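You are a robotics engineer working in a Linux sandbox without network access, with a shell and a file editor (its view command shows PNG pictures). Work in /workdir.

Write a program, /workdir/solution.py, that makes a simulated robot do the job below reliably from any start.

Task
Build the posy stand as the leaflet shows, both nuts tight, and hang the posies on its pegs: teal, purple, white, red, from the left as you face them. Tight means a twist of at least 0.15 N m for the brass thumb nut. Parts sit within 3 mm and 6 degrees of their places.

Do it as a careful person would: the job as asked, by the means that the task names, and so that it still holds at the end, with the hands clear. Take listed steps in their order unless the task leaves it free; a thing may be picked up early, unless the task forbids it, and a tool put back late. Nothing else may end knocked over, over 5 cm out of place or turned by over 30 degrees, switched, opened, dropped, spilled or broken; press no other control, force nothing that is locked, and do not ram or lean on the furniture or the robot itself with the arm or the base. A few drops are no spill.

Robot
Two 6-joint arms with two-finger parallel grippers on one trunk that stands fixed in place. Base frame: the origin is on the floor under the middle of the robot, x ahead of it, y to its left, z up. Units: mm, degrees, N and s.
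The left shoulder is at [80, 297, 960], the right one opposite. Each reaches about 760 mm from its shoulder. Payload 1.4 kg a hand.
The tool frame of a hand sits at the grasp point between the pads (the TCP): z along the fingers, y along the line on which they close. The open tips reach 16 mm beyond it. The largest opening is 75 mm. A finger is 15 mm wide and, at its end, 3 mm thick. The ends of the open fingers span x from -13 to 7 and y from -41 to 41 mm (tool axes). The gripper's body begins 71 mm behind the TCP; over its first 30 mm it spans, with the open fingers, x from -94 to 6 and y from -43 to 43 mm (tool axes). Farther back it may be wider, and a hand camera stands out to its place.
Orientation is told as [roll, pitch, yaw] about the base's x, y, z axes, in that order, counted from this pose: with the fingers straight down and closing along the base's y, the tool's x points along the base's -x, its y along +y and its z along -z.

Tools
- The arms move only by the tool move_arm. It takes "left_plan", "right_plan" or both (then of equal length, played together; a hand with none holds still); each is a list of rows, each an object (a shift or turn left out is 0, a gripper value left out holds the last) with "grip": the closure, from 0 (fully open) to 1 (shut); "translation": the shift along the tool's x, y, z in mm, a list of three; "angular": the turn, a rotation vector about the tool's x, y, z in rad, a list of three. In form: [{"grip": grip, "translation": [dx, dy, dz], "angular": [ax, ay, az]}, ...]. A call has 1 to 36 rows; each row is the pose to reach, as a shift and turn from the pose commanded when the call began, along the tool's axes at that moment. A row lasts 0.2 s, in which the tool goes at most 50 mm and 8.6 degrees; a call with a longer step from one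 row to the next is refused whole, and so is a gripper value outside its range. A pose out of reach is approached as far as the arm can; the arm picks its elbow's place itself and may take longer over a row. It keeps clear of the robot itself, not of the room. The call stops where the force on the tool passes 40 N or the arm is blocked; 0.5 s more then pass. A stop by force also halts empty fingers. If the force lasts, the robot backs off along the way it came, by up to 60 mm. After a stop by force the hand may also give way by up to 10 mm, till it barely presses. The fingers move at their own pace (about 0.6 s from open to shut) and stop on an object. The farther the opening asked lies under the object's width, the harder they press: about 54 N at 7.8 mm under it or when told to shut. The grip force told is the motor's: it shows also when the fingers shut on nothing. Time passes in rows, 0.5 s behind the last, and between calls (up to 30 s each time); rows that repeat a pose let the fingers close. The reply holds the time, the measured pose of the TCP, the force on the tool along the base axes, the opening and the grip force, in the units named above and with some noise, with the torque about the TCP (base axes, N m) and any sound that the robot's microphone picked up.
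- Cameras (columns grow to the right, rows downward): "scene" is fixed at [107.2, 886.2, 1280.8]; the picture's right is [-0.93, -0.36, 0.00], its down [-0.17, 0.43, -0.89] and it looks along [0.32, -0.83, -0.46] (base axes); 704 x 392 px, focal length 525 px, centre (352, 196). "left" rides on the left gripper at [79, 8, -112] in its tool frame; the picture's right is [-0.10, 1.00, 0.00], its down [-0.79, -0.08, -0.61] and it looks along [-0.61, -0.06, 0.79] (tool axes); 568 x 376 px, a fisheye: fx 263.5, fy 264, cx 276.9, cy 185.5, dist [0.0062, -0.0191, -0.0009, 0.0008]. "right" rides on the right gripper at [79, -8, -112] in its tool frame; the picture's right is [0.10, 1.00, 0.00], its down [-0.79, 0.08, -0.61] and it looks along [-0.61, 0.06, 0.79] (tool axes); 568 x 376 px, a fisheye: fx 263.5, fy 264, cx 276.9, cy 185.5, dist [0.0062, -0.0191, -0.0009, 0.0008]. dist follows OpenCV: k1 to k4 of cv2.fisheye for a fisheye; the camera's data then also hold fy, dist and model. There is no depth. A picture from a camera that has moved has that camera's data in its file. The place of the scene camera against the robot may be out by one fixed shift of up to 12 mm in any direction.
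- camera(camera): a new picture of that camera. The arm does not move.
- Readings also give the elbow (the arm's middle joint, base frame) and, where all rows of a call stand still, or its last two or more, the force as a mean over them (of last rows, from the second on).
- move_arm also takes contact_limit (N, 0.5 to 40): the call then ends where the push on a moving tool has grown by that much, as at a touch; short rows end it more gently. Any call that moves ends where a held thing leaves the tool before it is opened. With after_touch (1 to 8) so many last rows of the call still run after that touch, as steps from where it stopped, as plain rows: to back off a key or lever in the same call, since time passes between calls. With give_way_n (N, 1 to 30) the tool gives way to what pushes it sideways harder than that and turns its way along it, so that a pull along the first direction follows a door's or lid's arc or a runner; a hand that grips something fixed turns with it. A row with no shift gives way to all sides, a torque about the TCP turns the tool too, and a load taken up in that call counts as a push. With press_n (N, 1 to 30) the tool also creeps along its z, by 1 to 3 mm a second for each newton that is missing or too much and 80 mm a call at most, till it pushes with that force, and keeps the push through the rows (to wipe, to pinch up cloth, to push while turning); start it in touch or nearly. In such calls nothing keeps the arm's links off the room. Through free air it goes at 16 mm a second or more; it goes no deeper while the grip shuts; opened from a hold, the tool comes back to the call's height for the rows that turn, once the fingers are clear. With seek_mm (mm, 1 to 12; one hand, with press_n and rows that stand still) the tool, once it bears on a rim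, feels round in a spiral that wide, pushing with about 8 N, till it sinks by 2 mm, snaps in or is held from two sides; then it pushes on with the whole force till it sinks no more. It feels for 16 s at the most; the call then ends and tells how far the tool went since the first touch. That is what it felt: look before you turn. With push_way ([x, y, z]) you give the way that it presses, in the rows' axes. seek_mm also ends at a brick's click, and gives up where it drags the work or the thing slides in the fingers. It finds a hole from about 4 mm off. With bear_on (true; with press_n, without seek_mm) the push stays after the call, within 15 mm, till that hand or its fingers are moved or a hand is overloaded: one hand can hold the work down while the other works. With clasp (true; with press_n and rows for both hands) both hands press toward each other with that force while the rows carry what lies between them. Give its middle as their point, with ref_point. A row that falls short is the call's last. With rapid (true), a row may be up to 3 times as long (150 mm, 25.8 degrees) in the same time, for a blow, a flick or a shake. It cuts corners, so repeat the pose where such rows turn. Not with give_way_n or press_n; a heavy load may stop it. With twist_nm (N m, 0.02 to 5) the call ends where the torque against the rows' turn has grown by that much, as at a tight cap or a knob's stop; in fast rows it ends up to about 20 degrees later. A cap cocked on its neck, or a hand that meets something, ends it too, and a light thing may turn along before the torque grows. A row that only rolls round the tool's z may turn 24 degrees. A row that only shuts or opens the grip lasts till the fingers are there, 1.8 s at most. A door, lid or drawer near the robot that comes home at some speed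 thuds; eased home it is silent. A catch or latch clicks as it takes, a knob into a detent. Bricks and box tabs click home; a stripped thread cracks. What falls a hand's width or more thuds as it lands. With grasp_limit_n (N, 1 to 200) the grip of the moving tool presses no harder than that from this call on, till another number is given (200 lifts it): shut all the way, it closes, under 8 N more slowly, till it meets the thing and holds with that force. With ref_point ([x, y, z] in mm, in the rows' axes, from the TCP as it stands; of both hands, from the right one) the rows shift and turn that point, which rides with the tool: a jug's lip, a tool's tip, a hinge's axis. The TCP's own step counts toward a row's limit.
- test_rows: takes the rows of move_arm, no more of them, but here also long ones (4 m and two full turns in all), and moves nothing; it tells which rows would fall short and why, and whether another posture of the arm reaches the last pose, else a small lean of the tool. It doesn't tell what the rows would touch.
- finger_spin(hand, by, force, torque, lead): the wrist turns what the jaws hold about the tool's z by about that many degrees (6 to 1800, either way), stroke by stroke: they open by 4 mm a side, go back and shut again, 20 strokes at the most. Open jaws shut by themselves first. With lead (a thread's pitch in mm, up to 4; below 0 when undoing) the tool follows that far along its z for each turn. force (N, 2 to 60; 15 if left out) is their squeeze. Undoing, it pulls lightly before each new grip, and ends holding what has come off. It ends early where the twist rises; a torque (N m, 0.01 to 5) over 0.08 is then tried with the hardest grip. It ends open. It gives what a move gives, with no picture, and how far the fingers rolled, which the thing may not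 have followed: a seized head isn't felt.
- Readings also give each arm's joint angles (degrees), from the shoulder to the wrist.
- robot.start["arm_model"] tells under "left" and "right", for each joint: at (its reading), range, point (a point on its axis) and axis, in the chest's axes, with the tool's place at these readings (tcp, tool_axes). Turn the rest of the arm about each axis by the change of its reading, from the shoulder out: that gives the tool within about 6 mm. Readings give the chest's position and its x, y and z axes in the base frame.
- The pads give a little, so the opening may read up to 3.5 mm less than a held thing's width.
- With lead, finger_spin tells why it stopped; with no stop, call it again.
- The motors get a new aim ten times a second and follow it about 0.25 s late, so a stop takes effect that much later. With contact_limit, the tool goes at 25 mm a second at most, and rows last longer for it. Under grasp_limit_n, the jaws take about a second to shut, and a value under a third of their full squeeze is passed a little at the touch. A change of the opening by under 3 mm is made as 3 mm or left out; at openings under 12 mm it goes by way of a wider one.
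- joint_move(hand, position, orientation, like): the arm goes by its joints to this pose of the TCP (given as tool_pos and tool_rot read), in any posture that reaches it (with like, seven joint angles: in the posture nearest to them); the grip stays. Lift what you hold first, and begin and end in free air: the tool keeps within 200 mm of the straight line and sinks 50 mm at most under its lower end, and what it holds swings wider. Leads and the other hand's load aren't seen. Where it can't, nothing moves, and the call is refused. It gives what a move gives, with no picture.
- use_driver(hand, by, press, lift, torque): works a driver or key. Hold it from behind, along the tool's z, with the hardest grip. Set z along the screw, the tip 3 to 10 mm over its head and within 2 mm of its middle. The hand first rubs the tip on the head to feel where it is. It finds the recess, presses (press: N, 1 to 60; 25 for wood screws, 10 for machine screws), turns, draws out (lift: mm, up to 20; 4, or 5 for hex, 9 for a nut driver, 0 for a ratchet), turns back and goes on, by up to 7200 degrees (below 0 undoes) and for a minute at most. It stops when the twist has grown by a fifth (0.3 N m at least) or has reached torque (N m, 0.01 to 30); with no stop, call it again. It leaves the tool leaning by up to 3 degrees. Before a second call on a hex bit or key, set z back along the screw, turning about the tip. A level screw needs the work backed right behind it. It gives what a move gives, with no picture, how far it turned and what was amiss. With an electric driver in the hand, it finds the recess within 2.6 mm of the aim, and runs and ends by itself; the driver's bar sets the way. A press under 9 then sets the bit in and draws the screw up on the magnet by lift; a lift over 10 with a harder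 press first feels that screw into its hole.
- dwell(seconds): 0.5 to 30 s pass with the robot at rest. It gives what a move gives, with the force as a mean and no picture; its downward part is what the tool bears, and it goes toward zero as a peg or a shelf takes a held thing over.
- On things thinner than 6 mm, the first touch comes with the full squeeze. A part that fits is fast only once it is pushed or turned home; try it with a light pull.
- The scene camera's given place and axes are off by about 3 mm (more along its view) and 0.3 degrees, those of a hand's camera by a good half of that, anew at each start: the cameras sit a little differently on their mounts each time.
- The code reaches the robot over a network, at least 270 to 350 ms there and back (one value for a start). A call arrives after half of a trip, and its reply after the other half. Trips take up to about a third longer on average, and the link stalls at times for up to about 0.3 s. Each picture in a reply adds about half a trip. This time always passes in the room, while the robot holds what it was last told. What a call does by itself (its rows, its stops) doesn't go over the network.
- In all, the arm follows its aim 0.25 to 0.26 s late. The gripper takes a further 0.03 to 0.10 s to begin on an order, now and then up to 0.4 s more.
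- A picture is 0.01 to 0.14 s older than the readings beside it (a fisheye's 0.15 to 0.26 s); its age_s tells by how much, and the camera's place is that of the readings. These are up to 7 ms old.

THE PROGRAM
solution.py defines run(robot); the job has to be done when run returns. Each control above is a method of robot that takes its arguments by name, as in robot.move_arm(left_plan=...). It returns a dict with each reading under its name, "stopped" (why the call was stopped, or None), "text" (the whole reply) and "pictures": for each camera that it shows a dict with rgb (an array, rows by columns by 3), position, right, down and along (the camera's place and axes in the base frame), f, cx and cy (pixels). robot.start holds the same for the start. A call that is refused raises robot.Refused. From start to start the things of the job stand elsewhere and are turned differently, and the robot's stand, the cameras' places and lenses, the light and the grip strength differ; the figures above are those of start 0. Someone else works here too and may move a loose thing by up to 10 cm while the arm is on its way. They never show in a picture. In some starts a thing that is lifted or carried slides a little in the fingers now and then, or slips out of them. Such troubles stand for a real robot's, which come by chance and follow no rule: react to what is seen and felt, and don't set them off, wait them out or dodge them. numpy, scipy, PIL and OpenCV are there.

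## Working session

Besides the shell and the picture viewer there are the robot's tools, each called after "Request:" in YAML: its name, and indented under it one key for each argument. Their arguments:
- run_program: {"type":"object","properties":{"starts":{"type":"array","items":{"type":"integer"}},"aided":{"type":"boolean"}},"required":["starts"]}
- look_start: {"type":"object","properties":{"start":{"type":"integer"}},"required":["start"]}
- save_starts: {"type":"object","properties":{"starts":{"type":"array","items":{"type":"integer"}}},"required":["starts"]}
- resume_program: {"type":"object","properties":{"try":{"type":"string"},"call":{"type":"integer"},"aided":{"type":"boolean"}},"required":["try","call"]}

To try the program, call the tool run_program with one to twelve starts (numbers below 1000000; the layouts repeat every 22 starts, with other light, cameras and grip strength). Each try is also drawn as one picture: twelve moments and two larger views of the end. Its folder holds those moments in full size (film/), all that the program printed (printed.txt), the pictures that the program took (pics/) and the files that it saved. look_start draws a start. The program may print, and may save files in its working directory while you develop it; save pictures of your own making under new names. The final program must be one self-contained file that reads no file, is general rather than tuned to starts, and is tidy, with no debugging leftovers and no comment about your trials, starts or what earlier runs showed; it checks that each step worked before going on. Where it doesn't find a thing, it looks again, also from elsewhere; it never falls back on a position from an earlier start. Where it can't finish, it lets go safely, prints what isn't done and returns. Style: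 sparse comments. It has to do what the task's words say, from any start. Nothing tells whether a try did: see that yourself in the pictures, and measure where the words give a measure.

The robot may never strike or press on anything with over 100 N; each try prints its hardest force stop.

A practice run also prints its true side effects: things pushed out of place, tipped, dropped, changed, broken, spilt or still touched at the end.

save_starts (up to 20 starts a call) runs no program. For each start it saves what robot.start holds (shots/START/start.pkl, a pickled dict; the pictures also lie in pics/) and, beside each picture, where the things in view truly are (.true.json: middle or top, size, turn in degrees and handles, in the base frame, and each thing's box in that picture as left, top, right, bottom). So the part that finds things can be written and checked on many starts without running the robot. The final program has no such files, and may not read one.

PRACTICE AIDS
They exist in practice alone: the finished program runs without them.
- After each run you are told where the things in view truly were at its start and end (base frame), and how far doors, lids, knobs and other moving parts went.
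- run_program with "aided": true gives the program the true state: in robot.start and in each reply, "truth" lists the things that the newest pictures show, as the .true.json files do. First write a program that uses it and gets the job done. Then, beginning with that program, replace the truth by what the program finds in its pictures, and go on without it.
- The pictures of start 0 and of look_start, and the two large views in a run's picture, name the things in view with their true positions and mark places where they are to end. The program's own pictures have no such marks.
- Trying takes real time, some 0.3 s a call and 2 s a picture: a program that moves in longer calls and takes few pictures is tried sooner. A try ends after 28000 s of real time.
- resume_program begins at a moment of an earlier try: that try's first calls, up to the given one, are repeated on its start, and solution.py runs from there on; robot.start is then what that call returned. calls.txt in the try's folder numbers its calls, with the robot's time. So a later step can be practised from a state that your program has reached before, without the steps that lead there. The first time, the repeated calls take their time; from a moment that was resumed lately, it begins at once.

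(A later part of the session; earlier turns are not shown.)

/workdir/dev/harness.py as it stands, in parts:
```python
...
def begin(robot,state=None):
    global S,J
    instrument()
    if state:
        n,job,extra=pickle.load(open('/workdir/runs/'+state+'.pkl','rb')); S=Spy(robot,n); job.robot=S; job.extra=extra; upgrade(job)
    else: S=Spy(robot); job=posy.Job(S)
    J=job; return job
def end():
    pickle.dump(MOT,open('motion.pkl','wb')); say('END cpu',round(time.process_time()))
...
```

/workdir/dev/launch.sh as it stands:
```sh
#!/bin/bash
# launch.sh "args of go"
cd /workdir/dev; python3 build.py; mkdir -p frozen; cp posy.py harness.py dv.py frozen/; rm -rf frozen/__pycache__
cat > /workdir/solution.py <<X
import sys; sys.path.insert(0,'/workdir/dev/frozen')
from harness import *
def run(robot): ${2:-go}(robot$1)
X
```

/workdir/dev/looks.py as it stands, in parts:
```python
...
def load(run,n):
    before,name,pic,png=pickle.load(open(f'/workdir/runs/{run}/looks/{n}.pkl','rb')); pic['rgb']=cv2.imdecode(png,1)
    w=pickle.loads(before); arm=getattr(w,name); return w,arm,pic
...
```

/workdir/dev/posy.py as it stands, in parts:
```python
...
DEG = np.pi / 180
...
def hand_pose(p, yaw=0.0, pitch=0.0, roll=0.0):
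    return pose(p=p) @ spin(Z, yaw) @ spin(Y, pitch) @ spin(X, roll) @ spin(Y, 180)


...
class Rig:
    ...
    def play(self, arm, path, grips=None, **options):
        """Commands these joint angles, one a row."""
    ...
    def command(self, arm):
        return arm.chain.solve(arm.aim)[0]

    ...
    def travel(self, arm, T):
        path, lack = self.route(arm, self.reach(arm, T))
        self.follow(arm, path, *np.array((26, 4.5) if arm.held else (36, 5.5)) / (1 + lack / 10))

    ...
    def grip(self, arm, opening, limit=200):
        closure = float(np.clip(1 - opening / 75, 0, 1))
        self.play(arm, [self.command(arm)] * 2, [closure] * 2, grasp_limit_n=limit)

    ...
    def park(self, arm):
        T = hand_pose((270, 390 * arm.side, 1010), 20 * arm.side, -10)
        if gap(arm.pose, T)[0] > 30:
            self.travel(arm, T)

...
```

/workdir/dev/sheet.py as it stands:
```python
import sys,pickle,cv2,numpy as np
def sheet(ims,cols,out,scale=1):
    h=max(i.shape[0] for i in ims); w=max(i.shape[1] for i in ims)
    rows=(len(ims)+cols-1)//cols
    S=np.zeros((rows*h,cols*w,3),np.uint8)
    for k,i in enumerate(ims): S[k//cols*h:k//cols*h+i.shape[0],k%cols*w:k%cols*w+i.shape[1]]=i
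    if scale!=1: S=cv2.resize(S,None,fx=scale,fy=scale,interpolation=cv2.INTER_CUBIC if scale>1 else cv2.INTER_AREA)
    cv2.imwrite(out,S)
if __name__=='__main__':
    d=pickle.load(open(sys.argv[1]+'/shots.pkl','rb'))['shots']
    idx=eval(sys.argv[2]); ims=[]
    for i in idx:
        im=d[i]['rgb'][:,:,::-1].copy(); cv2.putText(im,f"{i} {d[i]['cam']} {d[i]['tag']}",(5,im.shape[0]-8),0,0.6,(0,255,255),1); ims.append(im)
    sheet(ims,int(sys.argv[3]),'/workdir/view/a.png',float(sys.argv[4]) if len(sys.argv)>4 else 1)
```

View /workdir/runs/029_start209/film.png

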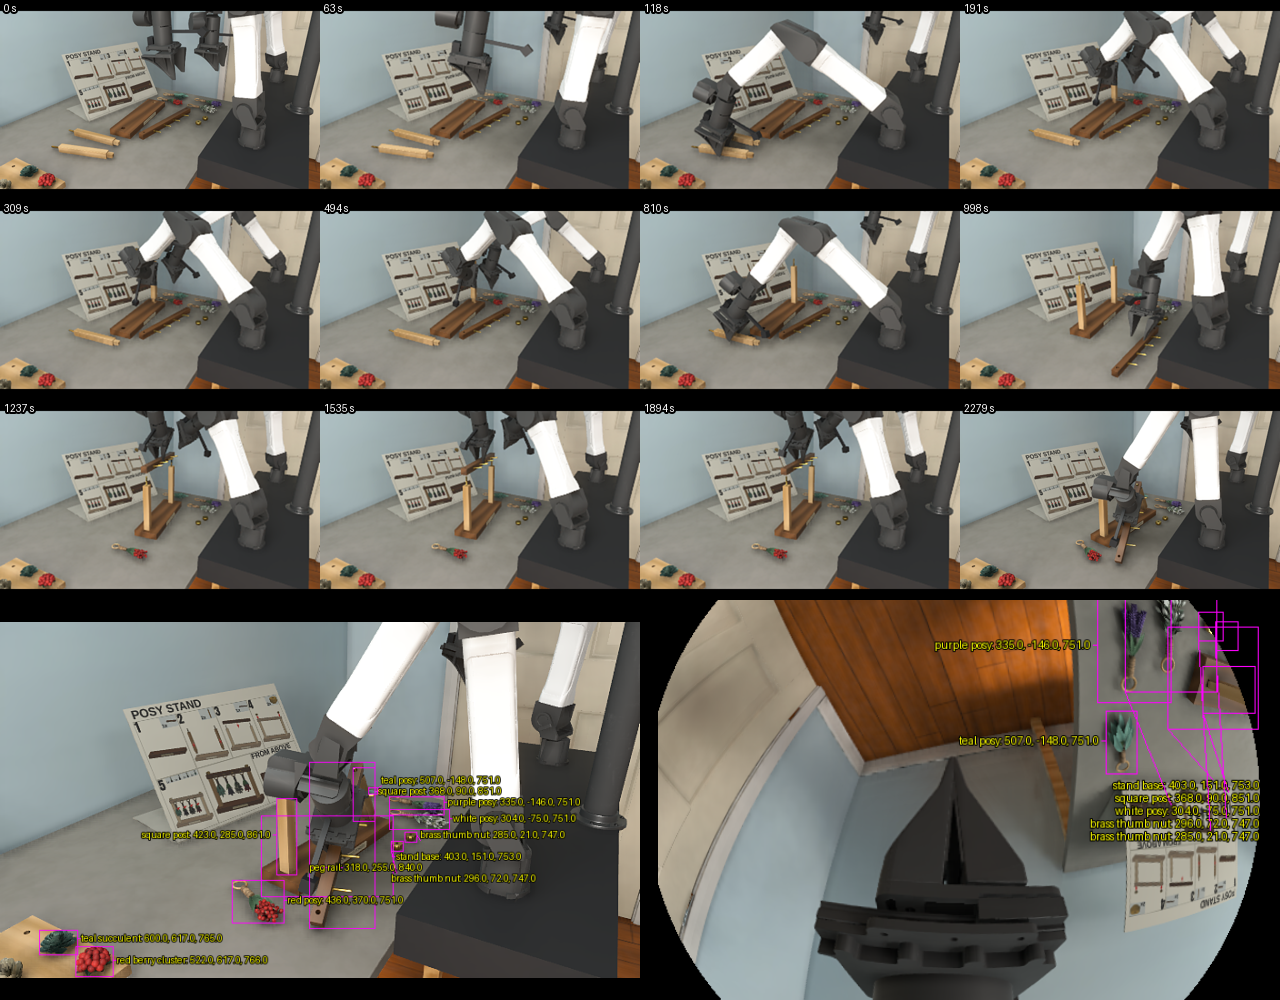

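```bash
cd /workdir/runs/029_start209; python3 -c "
import json; print(json.dumps(json.load(open('looks/52.json')) if __import__('os').path.exists('looks/52.json') else 0)[:1500])"; ls looks | head -60 | tr '\n' ' '; sed -n '/plant_post/,$p' log.txt | cut -c1-200 | head -110
```

```text
0
10.json 10.pkl 100.json 100.pkl 101.json 101.pkl 104.json 104.pkl 105.json 105.pkl 108.json 108.pkl 109.json 109.pkl 112.json 112.pkl 113.json 113.pkl 117.json 117.pkl 118.json 118.pkl 12.json 12.pkl 121.json 121.pkl 122.json 122.pkl 125.json 125.pkl 126.json 126.pkl 131.json 131.pkl 138.json 138.pkl 14.json 14.pkl 148.json 148.pkl 149.json 149.pkl 152.json 152.pkl 153.json 153.pkl 156.json 156.pkl 157.json 157.pkl 159.json 159.pkl 16.json 16.pkl 160.json 160.pkl 164.json 164.pkl 165.json 165.pkl [32 102] STEP plant_post post 1
[32 102] > plant_post post 1
[32 102] > plan post
[32 102] > pick left post
[33 104]   play left 2 [ 268.8  395.2 1009.     0.   -10.1   20.6] lag [-0.04  0.04 -0.1   0.09  0.03 -0.06] F [-0.1, 0.4, -0.2] T -0.01 w 44.5
[34 109]   play left 18 [542.4 450.7 806.2   0.1 -24.9  16.8] lag [-0.22  0.54 -0.75  0.11  0.   -0.1 ] F [-4.2, -0.9, 0.2] T -0.07 w 44.5
[34 109] > confirm left post
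[35 109] look left base+0.76/0.54 post+0.92/0.65 post+0.94/0.82 0.3s
[36 111]   play left 2 [542.  451.7 807.1   0.2 -24.8  16.7] lag [-0.23  0.65 -0.88  0.23  0.02 -0.11] F [-0.6, 0.1, -0.1] T 0.02 w 44.5
[37 114]   play left 12 [545.5 448.3 788.4  -0.1 -24.8  16.4] lag [ 0.02  0.02 -0.02 -0.12  0.08  0.08] F [-3.7, -1.4, 0.3] T 0.0 w 44.5
[38 118]   play left 14 [545.2 450.  761.3  -0.1 -24.9  16.3] lag [-0.19  0.11  0.06 -0.28  0.26 -0.18] F [-1.1, -0.3, -0.4] T 0.02 w 44.5
[39 121]   play left 10 [545.2 448.8 759.9  -0.1 -25.   16.4] lag [-0.09  0.1  -0.28  0.15  0.2  -0.02] F [-0.6, -0.7, 0.1] T 0.01 w 44.5
[40 123]   play left 2 [545.  448.5 760.7  -0.1 -24.9  16.4] lag [-0.06  0.19 -0.2  -0.12  0.18  0.01] F [-1.0, 0.6, -0.5] T 0.0 w 21.2
[41 126]   play left 10 [543.1 448.7 801.8  -0.  -24.4  16.5] lag [-0.14 -0.54 -0.38 -0.23  0.08 -0.03] F [-1.5, -0.5, -2.0] T 0.05 w 21.2
[41 126] > put_down left
[42 131]   play left 18 [402.3 400.9 803.9   0.2 -24.6  16.7] lag [ 0.07 -0.63  0.14 -0.41 -0.07 -0.  ] F [1.3, 0.2, -0.3] T -0.01 w 21.2
[42 131] > check_hold left
[43 131] look left base+0.74/0.48 rail+0.89/0.74 post+0.85/0.73 post+0.79/0.58 0.3s
[44 133]   play left 6 [402.6 401.6 773.    0.2 -24.5  16.9] lag [ 0.11  0.36 -0.14 -0.37 -0.22  0.3 ] F [0.3, -0.4, 0.7] T -0.03 w 21.2
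[45 136]   play left 6 [402.5 402.4 761.8   0.2 -24.3  16.9] lag [-0.05  0.07  0.04 -0.44 -0.14  0.15] F [-0.1, -0.4, 1.2] T 0.03 w 21.2
[45 136] > let_go left 34
[46 137]   play left 2 [404.  402.4 762.1   0.3 -24.6  16.9] lag [ 0.07  0.04  0.09 -0.15 -0.24  0.17] F [0.4, 0.1, 0.3] T -0.04 w 34.3
[47 140]   play left 8 [403.2 401.6 804.8   0.3 -24.4  16.8] lag [ 0.06 -0.24 -0.3   0.3   0.05  0.07] F [-0.1, 0.0, -0.6] T 0.0 w 34.3
[47 140] > plan post
[47 140] > pick left post
[48 142]   play left 2 [403.3 401.8 806.1   0.3 -24.4  16.8] lag [ 0.04 -0.06 -0.17 -0.01  0.06  0.04] F [-0.2, 0.0, 0.1] T 0.02 w 45.2
[49 147]   play left 21 [394.1 398.3 808.1   0.2  20.3  17. ] lag [ 0.13  0.61 -0.36  0.36 -0.02  0.12] F [-0.9, -0.5, 0.3] T 0.0 w 45.2
[49 147] > confirm left post
[50 147] look left base+0.94/0.80 rail+0.89/0.71 post+0.77/0.49 0.4s
[51 150]   play left 2 [396.8 397.2 808.6   0.2  20.3  16.8] lag [ 0.13  0.6  -0.36  0.38 -0.02  0.12] F [-0.9, -0.2, 0.0] T -0.02 w 45.2
[52 153]   play left 12 [391.9 397.9 789.4   0.   20.9  17. ] lag [-0.02  0.12 -0.11  0.04  0.07  0.01] F [-1.8, -1.0, 0.5] T 0.01 w 45.2
[53 157]   play left 14 [391.8 398.3 761.1  -0.1  20.9  16.9] lag [-0.09  0.09 -0.13  0.11  0.11 -0.14] F [0.0, -0.4, -0.2] T -0.01 w 45.2
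[54 158]   play left 2 [392.  398.  761.1  -0.1  20.9  16.9] lag [-0.04  0.07 -0.09  0.08  0.12 -0.09] F [-0.1, -0.3, -0.7] T -0.02 w 21.2
[55 161]   play left 10 [391.1 397.9 803.2  -0.1  21.   16.9] lag [-0.07 -0.29 -0.53  0.93  0.09 -0.05] F [-0.2, -0.6, -0.6] T -0.01 w 21.2
[57 174]   play left 53 [533.6  20.1 893.7  -0.2 -68.8 -84.7] lag [-0.05 -0.21  0.12 -0.67 -0.64  0.2 ] F [-2.2, 0.8, 0.7] T 0.02 w 21.2
[57 174] > watch left
[58 176]   play right 2 [ 269.9 -389.3 1009.4    0.1   -9.8  -20.1] lag [ 0.02 -0.16  0.1  -0.09 -0.08  0.14] F [1.2, 0.2, 0.2] T 0.0 w 0.0
[59 181]   play right 20 [482.6 -98.  849.8  -6.4 -30.5 -17. ] lag [ 0.31  0.2  -0.27  0.19 -0.1   0.04] F [0.1, -0.2, 1.3] T -0.01 w 0.0
[59 181] > check_hold left right
[60 181] look left rail+1.00/1.00 post+0.88/0.58 teal+0.77/0.74 purple+0.70/0.69 white+0.90/0.85 0.5s
[61 181] look right base+0.88/0.56 post+0.92/0.88 teal+0.89/0.76 red+0.94/0.89 0.3s
[61 181] > align left
[62 186]   play left 14 [531.9  18.5 859.3  -0.1 -68.6 -85.5] lag [-0.08 -0.61 -0.08 -0.57 -0.34 -0.39] F [0.0, 0.9, -0.4] T 0.01 w 21.2
[63 189]   play left 10 [530.4  18.  861.6  -0.  -68.7 -85.6] lag [ 0.03 -0.32 -0.4  -0.55 -0.29 -0.35] F [-0.1, -0.6, -1.2] T -0.03 w 21.2
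[64 189] look left base+0.68/0.48 rail+1.00/1.00 post+0.81/0.50 purple+0.73/0.66 white+0.73/0.66 red+0.89/0.69 0.3s
[65 189] look right base+0.81/0.48 post+0.86/0.82 teal+0.95/0.91 red+0.98/0.93 0.2s
[66 195]   play left 16 [531.3  18.5 857.   -0.6 -69.4 -85. ] lag [-0.11  0.44 -0.23 -0.88  0.35  0.28] F [0.3, 0.2, -0.2] T 0.0 w 21.2
[66 195] > align left
[67 198]   play left 11 [531.6  18.5 863.5  -0.3 -68.9 -85. ] lag [ 0.03 -0.18 -0.39 -0.36 -0.31  0.12] F [3.2, -1.1, -1.6] T -0.03 w 21.2
[68 201]   play left 10 [533.3  17.9 863.6   0.4 -68.8 -85.5] lag [ 0.1  -0.33 -0.09 -0.21 -0.55  0.27] F [4.0, -1.7, -1.8] T 0.05 w 21.2
[69 201] look left base+0.78/0.57 rail+1.00/1.00 post+0.78/0.50 purple+0.68/0.64 white+0.77/0.66 red+0.92/0.77 0.3s
[70 201] look right base+0.82/0.48 post+0.93/0.88 teal+0.94/0.91 red+0.93/0.81 0.4s
[71 206]   play left 10 [531.9  19.8 862.8   0.5 -68.9 -86. ] lag [-0.01 -0.19 -0.44 -0.33 -0.28 -0.18] F [0.6, 0.7, -1.0] T 0.0 w 21.2
[72 206] look left base+0.76/0.57 rail+0.98/0.94 post+0.77/0.47 purple+0.67/0.63 white+0.69/0.61 red+0.89/0.69 0.2s
[73 206] look right base+0.80/0.48 post+0.92/0.88 teal+0.93/0.83 red+0.96/0.92 0.3s
[74 210]   play left 10 [532.5  19.2 863.7   0.3 -68.8 -85.6] lag [ 0.07 -0.11 -0.29 -0.47 -0.52  0.03] F [-0.1, 0.2, -0.1] T 0.02 w 21.2
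[75 210] look left base+0.78/0.57 rail+1.00/1.00 post+0.78/0.50 purple+0.69/0.65 white+0.73/0.62 red+0.92/0.78 0.3s
[76 210] look right base+0.79/0.41 post+0.89/0.85 teal+0.98/0.95 red+0.96/0.95 0.3s
[77 216]   play left 16 [535.2  18.9 858.1   3.2 -69.9 -88.8] lag [-0.04  0.35 -0.22  0.67  0.23  0.38] F [0.3, -0.7, 0.7] T 0.03 w 21.2
[77 216] > align left
[78 219]   play left 11 [533.5  18.7 863.2   0.6 -68.8 -86.1] lag [ 0.12 -0.35  0.11 -0.62 -0.49 -0.09] F [-1.5, 0.4, -0.6] T 0.01 w 21.2
[79 222]   play left 10 [532.   18.3 862.7  -0.3 -68.7 -85.3] lag [ 0.25 -0.32  0.13 -0.87 -0.54 -0.01] F [-1.7, 0.8, -1.2] T -0.03 w 21.2
[80 222] look left base+0.76/0.57 rail+1.00/1.00 post+0.81/0.50 purple+0.64/0.53 white+0.60/0.58 red+0.91/0.75 0.3s
[81 222] look right base+0.81/0.46 post+0.89/0.83 teal+0.89/0.79 red+0.94/0.89 0.3s
[82 226]   play left 10 [534.3  20.4 864.3   0.9 -69.1 -86.2] lag [-0.03 -0.24  0.11 -0.49 -0.37  0.02] F [-0.5, -0.1, 0.8] T 0.02 w 21.2
[83 229]   play left 10 [532.8  21.7 861.    0.1 -68.9 -85.6] lag [-0.14 -0.36 -0.25 -0.45 -0.31 -0.21] F [0.2, 0.0, 0.3] T 0.03 w 21.2
[84 229] look left base+0.79/0.57 rail+0.98/0.94 post+0.77/0.50 purple+0.70/0.62 white+0.66/0.63 red+0.84/0.58 0.4s
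[85 229] look right base+0.80/0.46 post+0.88/0.85 teal+0.93/0.85 red+0.95/0.90 0.3s
[86 234]   play left 10 [531.8  20.4 860.9  -0.2 -69.  -85.2] lag [-0.01 -0.27 -0.66  0.17 -0.41  0.27] F [0.5, 0.1, -1.1] T 0.0 w 21.2
[87 237]   play left 10 [531.9  19.9 863.7   0.2 -68.9 -85.9] lag [ 0.   -0.1  -0.4  -0.44 -0.25 -0.16] F [-0.6, -0.4, -0.6] T -0.03 w 21.2
[88 237] look left base+0.78/0.57 rail+1.00/1.00 post+0.80/0.49 purple+0.61/0.62 white+0.82/0.65 red+0.80/0.54 0.4s
[89 237] look right base+0.82/0.45 post+0.92/0.84 teal+0.95/0.90 red+0.98/0.96 0.3s
[90 242]   play left 16 [534.   17.2 858.3   1.  -69.7 -86.7] lag [ 0.03  0.38 -0.02 -0.14  0.31  0.55] F [-0.6, 1.0, 1.0] T 0.02 w 21.2
[90 242] > align left
[91 246]   play left 11 [533.1  20.2 862.   -0.3 -68.9 -85.3] lag [-0.03 -0.4  -0.15 -0.46 -0.31 -0.03] F [-0.5, -0.6, -1.1] T 0.01 w 21.2
[92 246] look left base+0.72/0.55 rail+0.98/0.94 post+0.81/0.50 purple+0.71/0.63 white+0.78/0.66 red+0.91/0.76 0.3s
[93 246] look right base+0.82/0.50 post+0.86/0.79 teal+0.98/0.95 red+0.98/0.92 0.3s
[94 250]   play left 10 [533.7  21.1 863.9   0.3 -69.1 -85.9] lag [-0.22 -0.27 -0.07 -0.63 -0.07 -0.23] F [1.1, -0.4, -0.6] T 0.01 w 21.2
[95 253]   play left 10 [533.2  18.4 863.7   0.  -69.  -85.5] lag [ 0.08 -0.32  0.01 -0.35 -0.35  0.29] F [-0.8, -0.3, -0.7] T 0.03 w 21.2
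[96 253] look left base+0.76/0.57 rail+1.00/1.00 post+0.80/0.50 purple+0.64/0.62 white+0.81/0.65 red+0.86/0.67 0.4s
[97 253] look right base+0.77/0.41 post+0.88/0.84 teal+0.95/0.92 red+0.89/0.85 0.2s
[98 258]   play left 10 [533.2  19.4 861.2   0.2 -68.9 -85.8] lag [ 0.02 -0.57 -0.05 -0.24 -0.29  0.03] F [1.6, -0.9, -1.5] T 0.0 w 21.2
[99 261]   play left 10 [532.4  20.1 861.8   0.2 -68.9 -85.7] lag [-0.01 -0.34 -0.43 -0.03 -0.34  0.1 ] F [0.5, 0.6, -0.5] T 0.0 w 21.2
[100 261] look left base+0.76/0.51 rail+0.98/0.94 post+0.77/0.50 purple+0.73/0.69 white+0.72/0.61 red+0.88/0.71 0.4s
[101 261] look right base+0.79/0.40 post+0.87/0.83 teal+0.89/0.81 red+0.91/0.84 0.3s
[102 266]   play left 16 [535.4  18.  858.2   2.8 -69.6 -88.6] lag [-0.09  0.29  0.14 -0.36  0.31 -0.15] F [-2.0, 1.2, 1.5] T 0.04 w 21.2
[102 266] > align left
[103 270]   play left 11 [532.8  19.8 862.    0.4 -69.  -85.9] lag [-0.02 -0.38 -0.43  0.16 -0.28  0.19] F [1.2, -0.2, -0.9] T 0.04 w 21.2
[104 270] look left base+0.78/0.57 rail+0.98/0.94 post+0.77/0.50 purple+0.60/0.60 white+0.68/0.62 red+0.86/0.64 0.3s
[105 270] look right base+0.84/0.51 post+0.87/0.83 teal+0.93/0.87 red+0.95/0.90 0.3s
[106 274]   play left 10 [532.   18.9 862.3   0.1 -68.9 -85.9] lag [ 0.07 -0.41 -0.15 -0.47 -0.2  -0.16] F [-1.5, 1.1, -0.3] T 0.0 w 21.2
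[107 277]   play left 10 [534.5  19.  863.6   0.8 -68.9 -86.4] lag [ 0.02 -0.59  0.4  -0.63 -0.24 -0.16] F [-0.3, -0.6, -0.8] T -0.02 w 21.2
[108 277] look left base+0.78/0.57 rail+1.00/1.00 post+0.77/0.50 purple+0.67/0.63 white+0.74/0.63 red+0.87/0.69 0.3s
[109 277] look right base+0.81/0.44 post+0.89/0.82 teal+0.91/0.82 red+0.98/0.92 0.3s
[110 281]   play left 10 [531.8  18.7 861.9   0.2 -68.8 -85.7] lag [ 0.17 -0.33 -0.24  0.01 -0.43  0.18] F [2.8, -0.3, -1.6] T -0.02 w 21.2
[111 284]   play left 10 [532.3  20.  860.7  -0.  -68.7 -85.4] lag [ 0.07 -0.43 -0.3  -0.03 -0.51  0.09] F [-2.3, 1.8, 0.1] T 0.0 w 21.2
[112 284] look left base+0.82/0.64 rail+0.98/0.94 post+0.78/0.50 purple+0.75/0.70 white+0.71/0.63 red+0.91/0.76 0.3s
[113 284] look right base+0.85/0.60 post+0.89/0.86 teal+0.89/0.76 red+0.93/0.81 0.3s
[114 290]   play left 16 [532.1  18.  857.8   3.1 -69.6 -88.9] lag [-0.1   0.39 -0.03 -0.14  0.19 -0.28] F [-1.3, 0.5, 2.1] T -0.03 w 21.2
[114 290] > align left
[115 293]   play left 11 [532.7  20.9 861.5   0.5 -68.8 -85.9] lag [-0.05 -0.33 -0.47  0.09 -0.45 -0.03] F [-1.4, -0.3, -0.8] T 0.06 w 21.2
[116 296]   play left 10 [532.6  20.5 862.3  -0.  -68.7 -85.5] lag [-0.01 -0.3  -0.19 -0.57 -0.52 -0.17] F [-0.7, 0.3, -1.2] T 0.01 w 21.2
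[117 296] look left base+0.78/0.57 rail+0.98/0.94 post+0.81/0.50 purple+0.61/0.54 white+0.73/0.67 red+0.90/0.69 0.3s
[118 296] look right base+0.85/0.57 post+0.90/0.85 teal+0.93/0.91 red+0.91/0.87 0.3s
[119 301]   play left 10 [533.7  19.2 864.8   1.1 -69.1 -86.6] lag [ 0.03 -0.17 -0.23  0.01 -0.41  0.13] F [-0.5, 0.4, -0.5] T 0.01 w 21.2
[120 304]   play left 10 [533.3  19.8 864.    0.4 -69.1 -86.3] lag [-0.07 -0.37  0.22 -0.81 -0.05 -0.35] F [-1.5, 0.7, -0.3] T 0.06 w 21.2
[121 304] look left base+0.74/0.55 rail+1.00/1.00 post+0.80/0.47 purple+0.67/0.65 white+0.68/0.63 red+0.87/0.70 0.5s
[122 304] look right base+0.83/0.51 post+0.91/0.80 teal+0.92/0.83 red+0.98/0.95 0.4s
[123 309]   play left 10 [532.7  20.7 861.4   0.2 -68.9 -85.7] lag [-0.09 -0.34 -0.28 -0.41 -0.29 -0.19] F [-0.2, -0.5, -1.3] T -0.01 w 21.2
[124 312]   play left 10 [532.7  19.8 862.3   0.3 -68.8 -85.9] lag [-0.   -0.33 -0.04 -0.81 -0.35 -0.34] F [-0.3, 1.5, -0.3] T 0.0 w 21.2
```

```bash
cd /workdir/runs/029_start209; python3 -c "
import json
for t in json.load(open('looks/65.json')): print(t)" | cut -c1-400; cd /workdir/dev; cat q4.py looks.py
```

```text
{'name': 'stand base', 'centre': [531.0, 146.0, 753.0], 'size': [320.0, 90.0, 26.0], 'yaw': -85.0, 'tilt': 0, 'foot_top_z': [740.0, 766.0]}
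{'name': 'square post', 'centre': [598.0, 364.0, 751.0], 'size': [22.0, 22.0, 229.0], 'yaw': -84.0, 'tilt': 90, 'foot_top_z': [740.0, 762.0]}
{'name': 'square post', 'centre': [541.0, 11.0, 883.0], 'size': [22.0, 22.0, 229.0], 'yaw': -176.0, 'tilt': 0, 'foot_top_z': [768.0, 997.0]}
{'name': 'peg rail', 'centre': [394.0, 133.0, 751.0], 'size': [304.0, 56.0, 22.0], 'yaw': -102.0, 'tilt': 0, 'foot_top_z': [740.0, 762.0]}
{'name': 'teal posy', 'centre': [507.0, -148.0, 751.0], 'size': [48.0, 22.0, 138.0], 'yaw': -79.0, 'tilt': 90, 'foot_top_z': [740.0, 762.0]}
{'name': 'purple posy', 'centre': [335.0, -146.0, 751.0], 'size': [48.0, 22.0, 138.0], 'yaw': -93.0, 'tilt': 90, 'foot_top_z': [740.0, 762.0]}
{'name': 'white posy', 'centre': [338.0, -70.0, 751.0], 'size': [48.0, 22.0, 138.0], 'yaw': -88.0, 'tilt': 90, 'foot_top_z': [740.0, 762.0]}
{'name': 'red posy', 'centre': [504.0, -70.0, 751.0], 'size': [48.0, 22.0, 138.0], 'yaw': -90.0, 'tilt': 90, 'foot_top_z': [740.0, 762.0]}
{'name': 'brass thumb nut', 'centre': [296.0, 72.0, 747.0], 'size': [24.0, 24.0, 14.0], 'yaw': 119.0, 'tilt': 0, 'foot_top_z': [740.0, 754.0]}
{'name': 'brass thumb nut', 'centre': [285.0, 21.0, 747.0], 'size': [24.0, 24.0, 14.0], 'yaw': -109.0, 'tilt': 0, 'foot_top_z': [740.0, 754.0]}
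{'name': 'posy stand leaflet', 'centre': [749.0, 51.0, 873.0], 'size': [420.0, 193.0, 265.0], 'yaw': -104.0, 'tilt': 0, 'foot_top_z': [740.0, 1005.0]}
# python3 q4.py RUN "n[:raw] ..." partname[index] zoom cols : crops about a part
from looks import *
ims=[]; name=sys.argv[3]; sc=int(sys.argv[4]); W,Hh=(int(v) for v in (sys.argv[6] if len(sys.argv)>6 else '420x330').split('x'))
for a in sys.argv[2].split():
    n,*z=a.split(':'); w,arm,pic=load(sys.argv[1],n); v=w.view(arm,pic); seen=w.observe(v,arm)
    p,pt=eval(name,dict(vars(w),**globals()))
    x,y=v.project(carry(inv(arm.camera.pose)@p.pose,np.array(pt,float))).astype(int)
    im=overlay(w,arm,v,pic['rgb'],sc) if not z else cv2.resize(pic['rgb'][:,:,::-1],None,fx=sc,fy=sc,interpolation=cv2.INTER_CUBIC)
    im=np.pad(im,((600,600),(600,600),(0,0)))[y*sc+600-Hh//2:y*sc+600+Hh//2,x*sc+600-W//2:x*sc+600+W//2].copy()
    cv2.putText(im,n+arm.name[0],(5,20),0,0.7,(0,255,255),2); ims.append(im)
sheet(ims,int(sys.argv[5]),'/workdir/view/a.png')
# python3 looks.py RUN "n1 n2:part:zoom ..." cols
from dv import *
import sys
from sheet import sheet
def load(run,n):
    before,name,pic,png=pickle.load(open(f'/workdir/runs/{run}/looks/{n}.pkl','rb')); pic['rgb']=cv2.imdecode(png,1)
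    w=pickle.loads(before); arm=getattr(w,name); return w,arm,pic
if __name__=='__main__':
    ims=[]
    for a in sys.argv[2].split():
        n,*z=a.split(':'); w,arm,pic=load(sys.argv[1],n); v=w.view(arm,pic); seen=w.observe(v,arm)
        if z:
            x,y,sc=map(int,z[:3]); im=overlay(w,arm,v,pic['rgb'],sc) if len(z)<4 else cv2.resize(pic['rgb'][:,:,::-1],None,fx=sc,fy=sc,interpolation=cv2.INTER_CUBIC)
            im=np.pad(im,((400,400),(500,500),(0,0)))[y*sc+400-282:y*sc+400+282,x*sc+500-426:x*sc+500+426].copy()
        else: im=overlay(w,arm,v,pic['rgb'],1.5)
        cv2.putText(im,n+arm.name[0],(5,20),0,0.7,(0,255,255),2); ims.append(im)
    sheet(ims,int(sys.argv[3]) if len(sys.argv)>3 else 2,'/workdir/view/a.png')
```

```bash
cd /workdir/dev; export OMP_NUM_THREADS=1 OPENBLAS_NUM_THREADS=1; python3 q4.py 029_start209 "61 65 65:r 76 76:r 89 89:r 64 64:r" "base,(135,0,30)" 5 3 520x400
```

```text
(no output)
```

View /workdir/view/a.png

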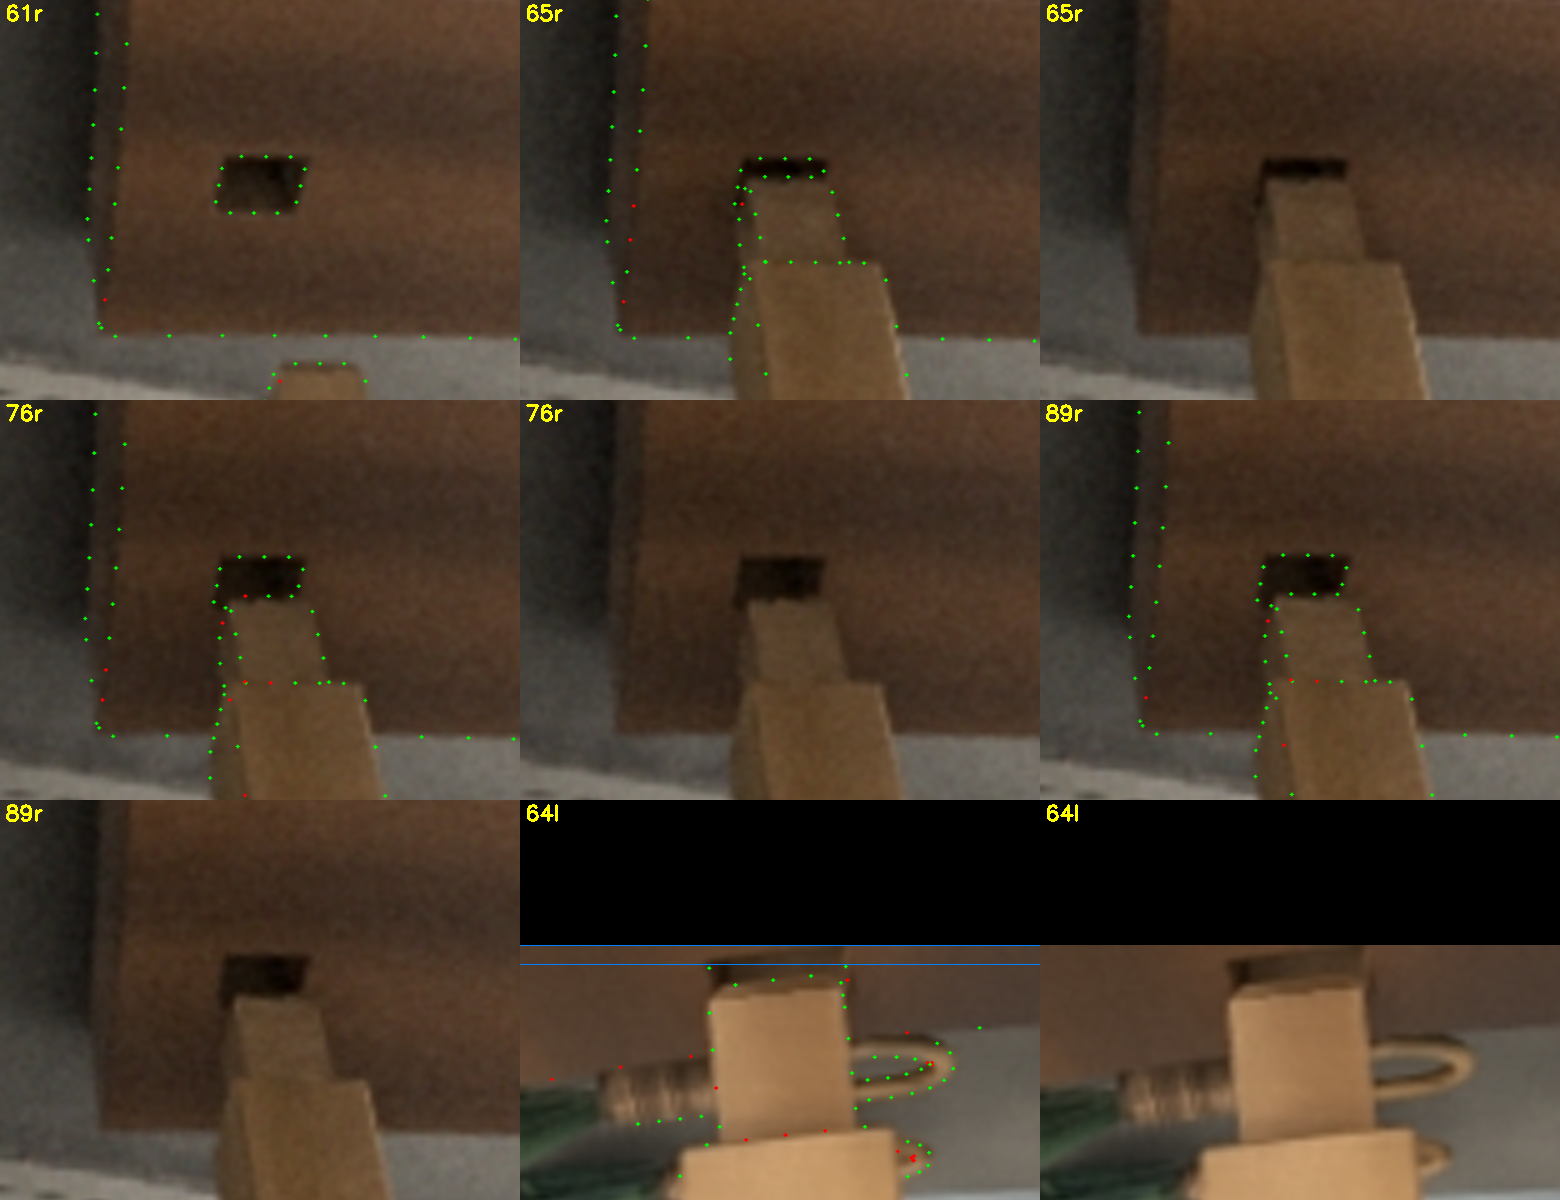

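```bash
cd /workdir/dev; cat m2.py; cat > m3.py <<'E'
from dv import *
import sys
for run in sys.argv[1:]:
    M=pickle.load(open(f'/workdir/runs/{run}/motion.pkl','rb'))
    for name in ('left','right'):
        rows=[];sh=[]
        for n,a,q0,c0,path,q,held in M:
            if a!=name or len(path)<6 or held: continue
            shake=np.abs(path[-1]-path[-2]).max()>1e-6
            if shake: sh.append((path[-1]-q)/DEG); continue
            d=(path[-1]-path[max(-len(path),-6)])/DEG
            rows.append(np.r_[(path[-1]-q)/DEG,d])
        R=np.array(rows); out=[]
        for j in range(6):
            m=np.abs(R[:,6+j])>0.8
            s=np.sign(R[m,6+j]); A=np.c_[s,s*0+1]; x=np.linalg.lstsq(A,R[m,j],rcond=None)[0]
            out.append(f'{x[0]:.2f}/{x[1]:+.2f}±{np.std(R[m,j]-A@x):.2f}')
        print(run,name,' '.join(out),'shake sd',np.std(sh,0) if sh else '')
E
python3 m3.py 029_start2{00,01,03,05,06,08,09,10}
```

```text
from dv import *
import sys
rows=[]
for f in sorted(glob.glob('/workdir/runs/*/motion.pkl')):
    if sys.argv[1:] and not any(a in f for a in sys.argv[1:]): continue
    for n,arm,q0,c0,path,q1,held in pickle.load(open(f,'rb')):
        if held or len(path)<8 or np.abs(path[-1]-path[-2]).max()>1e-7: continue
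        d=(path[-1]-path[-5])/DEG
        rows.append(np.r_[arm=='left',d,(path[-1]-q1)/DEG])
r=np.array(rows); print(len(r))
for a in (0,1):
    for j in range(6):
        s=r[r[:,0]==a]; up=s[s[:,1+j]>0.7,7+j]; dn=s[s[:,1+j]<-0.7,7+j]
        print(a,j,len(up),len(dn),'band',round((np.median(up)-np.median(dn))/2,2),'bias',round((np.median(up)+np.median(dn))/2,2),'sd',up.std().round(2),dn.std().round(2))
029_start200 left -0.08/-0.00±0.27 0.27/+0.37±0.44 0.15/-0.07±0.44 0.14/-0.01±0.34 0.18/+0.11±0.33 0.34/-0.16±0.56 shake sd [0.12 0.29 0.28 0.24 0.23 0.18]
029_start200 right -1.26/-10.76±36.57 1.67/+13.78±19.21 3.37/+13.88±29.44 -0.16/+2.11±19.59 1.80/+6.00±28.39 -0.53/+9.31±29.26 shake sd [13.84 15.77 11.33  4.81 12.6  13.24]
029_start201 left 0.12/+0.04±0.13 0.25/-0.09±0.19 0.17/+0.11±0.29 0.28/-0.19±0.35 0.21/-0.03±0.18 0.49/+0.12±0.70 shake sd [0.07 0.15 0.31 0.26 0.18 0.14]
029_start201 right 0.13/+0.06±0.10 0.26/+0.12±0.25 0.18/-0.16±0.38 0.23/-0.05±0.35 0.35/-0.13±0.33 0.33/+0.15±0.52 shake sd [0.07 0.17 0.3  0.26 0.12 0.14]
029_start203 left 0.11/-0.12±0.17 0.21/+0.01±0.19 0.01/-0.13±0.31 0.10/+0.17±0.25 0.30/+0.12±0.13 0.13/-0.01±0.20 shake sd [0.06 0.07 0.18 0.15 0.09 0.1 ]
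029_start203 right 0.17/-0.06±0.16 0.29/+0.03±0.23 -0.88/-1.12±6.21 -0.32/+0.41±2.47 1.42/-1.15±4.16 0.52/+0.23±1.89 shake sd [0.06 0.07 0.16 0.2  0.07 0.13]
029_start205 left 0.17/-0.02±0.12 0.30/-0.06±0.28 0.16/+0.08±0.38 0.18/-0.04±0.34 0.20/+0.08±0.34 0.29/+0.10±0.54 shake sd [0.11 0.2  0.4  0.32 0.11 0.15]
029_start205 right 0.05/+0.05±0.12 0.35/+0.20±0.29 0.26/-0.18±0.31 0.18/-0.02±0.32 0.14/+0.14±0.19 0.16/+0.10±0.20 shake sd [0.09 0.18 0.41 0.47 0.28 0.4 ]
029_start206 left 0.15/+0.04±0.15 0.29/-0.01±0.20 0.13/+0.03±0.25 0.06/+0.01±0.28 0.28/+0.06±0.25 0.18/+0.04±0.19 shake sd [0.1  0.09 0.17 0.28 0.18 0.23]
029_start206 right 0.18/+0.00±0.16 0.12/-0.18±0.43 -0.05/+0.51±0.70 -0.00/-0.53±0.49 0.17/+0.19±0.23 0.14/+0.03±0.23 shake sd [0.08 0.46 0.7  0.34 0.17 0.15]
029_start208 left 0.11/-0.01±0.07 0.31/-0.11±0.14 0.05/+0.05±0.22 0.07/-0.01±0.20 0.23/+0.01±0.11 0.11/+0.07±0.11 shake sd [0.07 0.16 0.26 0.2  0.13 0.14]
029_start208 right 0.18/+0.02±0.07 0.27/-0.04±0.17 0.06/+0.09±0.28 0.28/-0.09±0.19 0.15/-0.08±0.16 0.07/-0.02±0.10 shake sd [0.06 0.12 0.22 0.3  0.46 0.32]
029_start209 left 0.28/-0.11±0.32 0.33/-0.04±0.26 0.15/+0.00±0.22 0.13/+0.03±0.46 0.02/-0.07±0.48 0.29/-0.06±0.38 shake sd [0.13 0.17 0.21 0.28 0.13 0.24]
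029_start209 right 0.15/+0.04±0.16 0.19/-0.00±0.23 0.00/-0.02±0.34 0.13/-0.00±0.21 0.22/+0.06±0.16 0.09/-0.09±0.18 shake sd 
029_start210 left 0.15/-0.10±0.19 0.28/+0.11±0.21 0.27/-0.29±0.31 0.36/+0.19±0.28 0.14/+0.10±0.18 0.23/-0.06±0.42 shake sd [0.17 0.19 0.25 0.22 0.12 0.2 ]
029_start210 right 0.14/-0.03±0.08 0.27/-0.03±0.22 0.21/-0.03±0.32 0.29/+0.06±0.35 0.28/-0.01±0.21 0.25/+0.12±0.40 shake sd [0.07 0.12 0.19 0.19 0.08 0.15]
```

```bash
cd /workdir/dev; cat >> harness.py <<'E'
def steps(robot,state):
    job=begin(robot,state); w=job.world; out=[]
    for arm,T in ((w.left,hand_pose((500,60,930),-80,-65)),(w.right,hand_pose((420,-60,1000),30,-25))):
        job.grip(arm,0); job.travel(arm,T); c=job.command(arm); q0=arm.q.copy()
        job.play(arm,[c-2*DEG]*3)
        seq=[-1,0]+list(np.arange(1,7)*0.12)+list(0.72-np.arange(1,13)*0.12)+[-0.72,-0.72,0.5,0.8,-0.5,-0.8]
        for s in seq:
            job.play(arm,[c+s*DEG]*2); print(arm.name,f'{s:5.2f}',((arm.q-c)/DEG).round(2),'lag',((c+s*DEG-arm.q)/DEG).round(2))
        job.park(arm)
    end()
E
./launch.sh ",'029_start209/state_32'" steps
```

```text
(no output)
```

Request:
resume_program:
  try: "029_start209"
  call: 32
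  aided: true

```text
start 209: the program ran to its end; ended at 199 s after 60 calls; force stops 0; side effects: none; picture: runs/030_start209/film.png
truly, at the start (base frame, mm): stand base middle [531.0, 146.0, 753.0], turned -85.0 degrees; square post middle [598.0, 364.0, 751.0], turned -84.0 degrees; square post middle [566.0, 452.0, 751.0], turned -74.0 degrees; peg rail middle [394.0, 133.0, 751.0], turned -102.0 degrees; teal posy middle [507.0, -148.0, 751.0], turned -79.0 degrees; purple posy middle [335.0, -146.0, 751.0], turned -93.0 degrees; white posy middle [338.0, -70.0, 751.0], turned -88.0 degrees; red posy middle [504.0, -70.0, 751.0], turned -90.0 degrees; brass thumb nut middle [296.0, 72.0, 747.0], turned 119.0 degrees; brass thumb nut middle [285.0, 21.0, 747.0], turned -109.0 degrees
truly, at the end (base frame, mm): stand base middle [531.0, 146.0, 753.0], turned -85.0 degrees; square post middle [598.0, 364.0, 751.0], turned -84.0 degrees; square post middle [566.0, 452.0, 751.0], turned -74.0 degrees; peg rail middle [394.0, 133.0, 751.0], turned -102.0 degrees; teal posy middle [507.0, -148.0, 751.0], turned -79.0 degrees; purple posy middle [335.0, -146.0, 751.0], turned -93.0 degrees; white posy middle [338.0, -70.0, 751.0], turned -88.0 degrees; red posy middle [504.0, -70.0, 751.0], turned -90.0 degrees; brass thumb nut middle [296.0, 72.0, 747.0], turned 119.0 degrees; brass thumb nut middle [285.0, 21.0, 747.0], turned -109.0 degrees; red berry cluster middle [522.0, 617.0, 766.0], turned 169.0 degrees; cream rose middle [522.0, 693.0, 766.0], turned 132.0 degrees
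49] lag [-0.18 -0.24 -0.46  0.32 -0.27 -0.01]
left -0.80 [-0.63 -0.53 -0.7  -0.82 -0.59 -0.88] lag [-0.17 -0.27 -0.1   0.02 -0.21  0.08]
right -1.00 [-1.05 -1.69 -0.57 -0.92 -1.04 -1.06] lag [ 0.05  0.69 -0.43 -0.08  0.04  0.06]
right  0.00 [ 0.13 -0.52  0.13  0.32 -0.31  0.2 ] lag [-0.13  0.52 -0.13 -0.32  0.31 -0.2 ]
right  0.12 [ 0.31 -0.54  0.48 -0.11 -0.29  0.36] lag [-0.19  0.66 -0.36  0.23  0.41 -0.24]
right  0.24 [0.24 0.01 0.32 0.29 0.18 0.49] lag [ 0.    0.23 -0.08 -0.05  0.06 -0.25]
right  0.36 [ 0.34 -0.01  0.37  0.26  0.17  0.32] lag [ 0.02  0.37 -0.01  0.1   0.19  0.04]
right  0.48 [0.47 0.29 0.56 0.45 0.4  0.54] lag [ 0.01  0.19 -0.08  0.03  0.08 -0.06]
right  0.60 [0.58 0.41 1.14 0.45 0.49 0.64] lag [ 0.02  0.19 -0.54  0.15  0.11 -0.04]
right  0.72 [0.76 0.43 1.18 0.39 0.51 0.81] lag [-0.04  0.29 -0.46  0.33  0.21 -0.09]
right  0.60 [0.64 0.43 1.   0.47 0.51 0.79] lag [-0.04  0.17 -0.4   0.13  0.09 -0.19]
right  0.48 [0.51 0.34 1.18 0.08 0.51 0.76] lag [-0.03  0.14 -0.7   0.4  -0.03 -0.28]
right  0.36 [0.35 0.31 0.59 0.1  0.49 0.51] lag [ 0.01  0.05 -0.23  0.26 -0.13 -0.15]
right  0.24 [ 0.26  0.3   0.72 -0.1   0.13  0.43] lag [-0.02 -0.06 -0.48  0.34  0.11 -0.19]
right  0.12 [0.19 0.23 0.41 0.08 0.15 0.36] lag [-0.07 -0.11 -0.29  0.04 -0.03 -0.24]
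right  0.00 [ 0.01  0.18 -0.06  0.09  0.11  0.19] lag [-0.01 -0.18  0.06 -0.09 -0.11 -0.19]
right -0.12 [-0.21  0.22 -0.13 -0.08  0.2  -0.01] lag [ 0.09 -0.34  0.01 -0.04 -0.32 -0.11]
right -0.24 [-0.23 -0.02  0.01 -0.36 -0.16 -0.13] lag [-0.01 -0.22 -0.25  0.12 -0.08 -0.11]
right -0.36 [-0.45  0.06 -0.6  -0.03 -0.17 -0.32] lag [ 0.09 -0.42  0.24 -0.33 -0.19 -0.04]
right -0.48 [-0.67  0.06 -0.63 -0.12 -0.17 -0.53] lag [ 0.19 -0.54  0.15 -0.36 -0.31  0.05]
right -0.60 [-0.74 -0.39 -0.24 -0.75 -0.25 -0.59] lag [ 0.14 -0.21 -0.36  0.15 -0.35 -0.01]
right -0.72 [-0.64 -0.52 -0.51 -0.64 -0.61 -0.69] lag [-0.08 -0.2  -0.21 -0.08 -0.11 -0.03]
right -0.72 [-0.74 -0.4  -0.65 -0.53 -0.61 -0.69] lag [ 0.02 -0.32 -0.07 -0.19 -0.11 -0.03]
right -0.72 [-0.74 -0.4  -0.65 -0.53 -0.61 -0.69] lag [ 0.02 -0.32 -0.07 -0.19 -0.11 -0.03]
right  0.50 [ 0.23 -0.14  1.49 -0.15  0.39  0.32] lag [ 0.27  0.64 -0.99  0.65  0.11  0.18]
right  0.80 [ 0.42  0.05  1.8  -0.05  0.62  0.77] lag [ 0.38  0.75 -1.    0.85  0.18  0.03]
right -0.50 [-0.48 -0.56  0.79 -1.31 -0.23 -0.62] lag [-0.02  0.06 -1.29  0.81 -0.27  0.12]
right -0.80 [-0.71 -0.88  0.   -1.39 -0.74 -0.66] lag [-0.09  0.08 -0.8   0.59 -0.06 -0.14]
[92 199] END cpu 1
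```

```bash
cat /workdir/runs/030_start209/printed.txt | head -30; cat /workdir/runs/030_start209/calls.txt | tail -32 | cut -c1-200
```

```text
left -1.00 [-0.72 -1.47 -0.98 -1.06 -1.62 -0.81] lag [-0.28  0.47 -0.02  0.06  0.62 -0.19]
left  0.00 [-0.09 -0.51  0.48 -0.3  -0.19 -0.08] lag [ 0.09  0.51 -0.48  0.3   0.19  0.08]
left  0.12 [ 0.19 -0.35  0.45 -0.2  -0.26  0.28] lag [-0.07  0.47 -0.33  0.32  0.38 -0.16]
left  0.24 [ 0.41 -0.06  0.38  0.18 -0.2   0.42] lag [-0.17  0.3  -0.14  0.06  0.44 -0.18]
left  0.36 [ 0.49  0.02  0.69 -0.17 -0.04  0.38] lag [-0.13  0.34 -0.33  0.53  0.4  -0.02]
left  0.48 [0.46 0.21 0.73 0.01 0.4  0.46] lag [ 0.02  0.27 -0.25  0.47  0.08  0.02]
left  0.60 [ 0.58  0.31  0.98 -0.16  0.31  0.53] lag [ 0.02  0.29 -0.38  0.76  0.29  0.07]
left  0.72 [0.7  0.49 0.94 0.39 0.44 0.77] lag [ 0.02  0.23 -0.22  0.33  0.28 -0.05]
left  0.60 [0.64 0.45 0.66 0.67 0.49 0.67] lag [-0.04  0.15 -0.06 -0.07  0.11 -0.07]
left  0.48 [0.57 0.46 0.4  0.63 0.46 0.61] lag [-0.09  0.02  0.08 -0.15  0.02 -0.13]
left  0.36 [0.48 0.44 0.41 0.19 0.39 0.42] lag [-0.12 -0.08 -0.05  0.17 -0.03 -0.06]
left  0.24 [0.36 0.33 0.38 0.19 0.41 0.1 ] lag [-0.12 -0.09 -0.14  0.05 -0.17  0.14]
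left  0.12 [0.27 0.13 0.13 0.61 0.26 0.51] lag [-0.15 -0.01 -0.01 -0.49 -0.14 -0.39]
left  0.00 [ 0.29  0.03  0.17  0.53 -0.11  0.41] lag [-0.29 -0.03 -0.17 -0.53  0.11 -0.41]
left -0.12 [-0.   -0.01 -0.08 -0.06 -0.03 -0.21] lag [-0.12 -0.11 -0.04 -0.06 -0.09  0.09]
left -0.24 [-0.16 -0.09 -0.19 -0.02 -0.14 -0.21] lag [-0.08 -0.15 -0.05 -0.22 -0.1  -0.03]
left -0.36 [-0.3  -0.18 -0.18 -0.2  -0.04 -0.26] lag [-0.06 -0.18 -0.18 -0.16 -0.32 -0.1 ]
left -0.48 [-0.35 -0.19 -0.82 -0.17 -0.14 -0.67] lag [-0.13 -0.29  0.34 -0.31 -0.34  0.19]
left -0.60 [-0.47 -0.25 -1.03 -0.03 -0.4  -0.68] lag [-0.13 -0.35  0.43 -0.57 -0.2   0.08]
left -0.72 [-0.65 -0.27 -1.16  0.12 -0.5  -0.48] lag [-0.07 -0.45  0.44 -0.84 -0.22 -0.24]
left -0.72 [-0.67 -0.27 -1.17  0.1  -0.49 -0.49] lag [-0.05 -0.45  0.45 -0.82 -0.23 -0.23]
left -0.72 [-0.68 -0.34 -1.04 -0.07 -0.41 -0.6 ] lag [-0.04 -0.38  0.32 -0.65 -0.31 -0.12]
left  0.50 [0.34 0.   0.27 0.69 0.34 0.6 ] lag [ 0.16  0.5   0.23 -0.19  0.16 -0.1 ]
left  0.80 [0.79 0.2  1.09 0.51 0.45 0.75] lag [ 0.01  0.6  -0.29  0.29  0.35  0.05]
left -0.50 [-0.32 -0.26 -0.04 -0.82 -0.23 -0.49] lag [-0.18 -0.24 -0.46  0.32 -0.27 -0.01]
left -0.80 [-0.63 -0.53 -0.7  -0.82 -0.59 -0.88] lag [-0.17 -0.27 -0.1   0.02 -0.21  0.08]
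right -1.00 [-1.05 -1.69 -0.57 -0.92 -1.04 -1.06] lag [ 0.05  0.69 -0.43 -0.08  0.04  0.06]
right  0.00 [ 0.13 -0.52  0.13  0.32 -0.31  0.2 ] lag [-0.13  0.52 -0.13 -0.32  0.31 -0.2 ]
right  0.12 [ 0.31 -0.54  0.48 -0.11 -0.29  0.36] lag [-0.19  0.66 -0.36  0.23  0.41 -0.24]
right  0.24 [0.24 0.01 0.32 0.29 0.18 0.49] lag [ 0.    0.23 -0.08 -0.05  0.06 -0.25]
61 145.4 s move_arm
62 152.9 s move_arm
63 154.2 s move_arm
64 158.8 s move_arm
65 160.3 s move_arm
66 161.5 s move_arm
67 162.9 s move_arm
68 164.2 s move_arm
69 165.4 s move_arm
70 166.8 s move_arm
71 168.0 s move_arm
72 169.3 s move_arm
73 170.5 s move_arm
74 172.0 s move_arm
75 173.3 s move_arm
76 174.6 s move_arm
77 175.9 s move_arm
78 177.2 s move_arm
79 178.4 s move_arm
80 179.7 s move_arm
81 181.0 s move_arm
82 182.3 s move_arm
83 183.6 s move_arm
84 185.0 s move_arm
85 186.2 s move_arm
86 187.5 s move_arm
87 188.8 s move_arm
88 190.2 s move_arm
89 191.5 s move_arm
90 192.9 s move_arm
91 194.1 s move_arm
92 198.9 s move_arm
```

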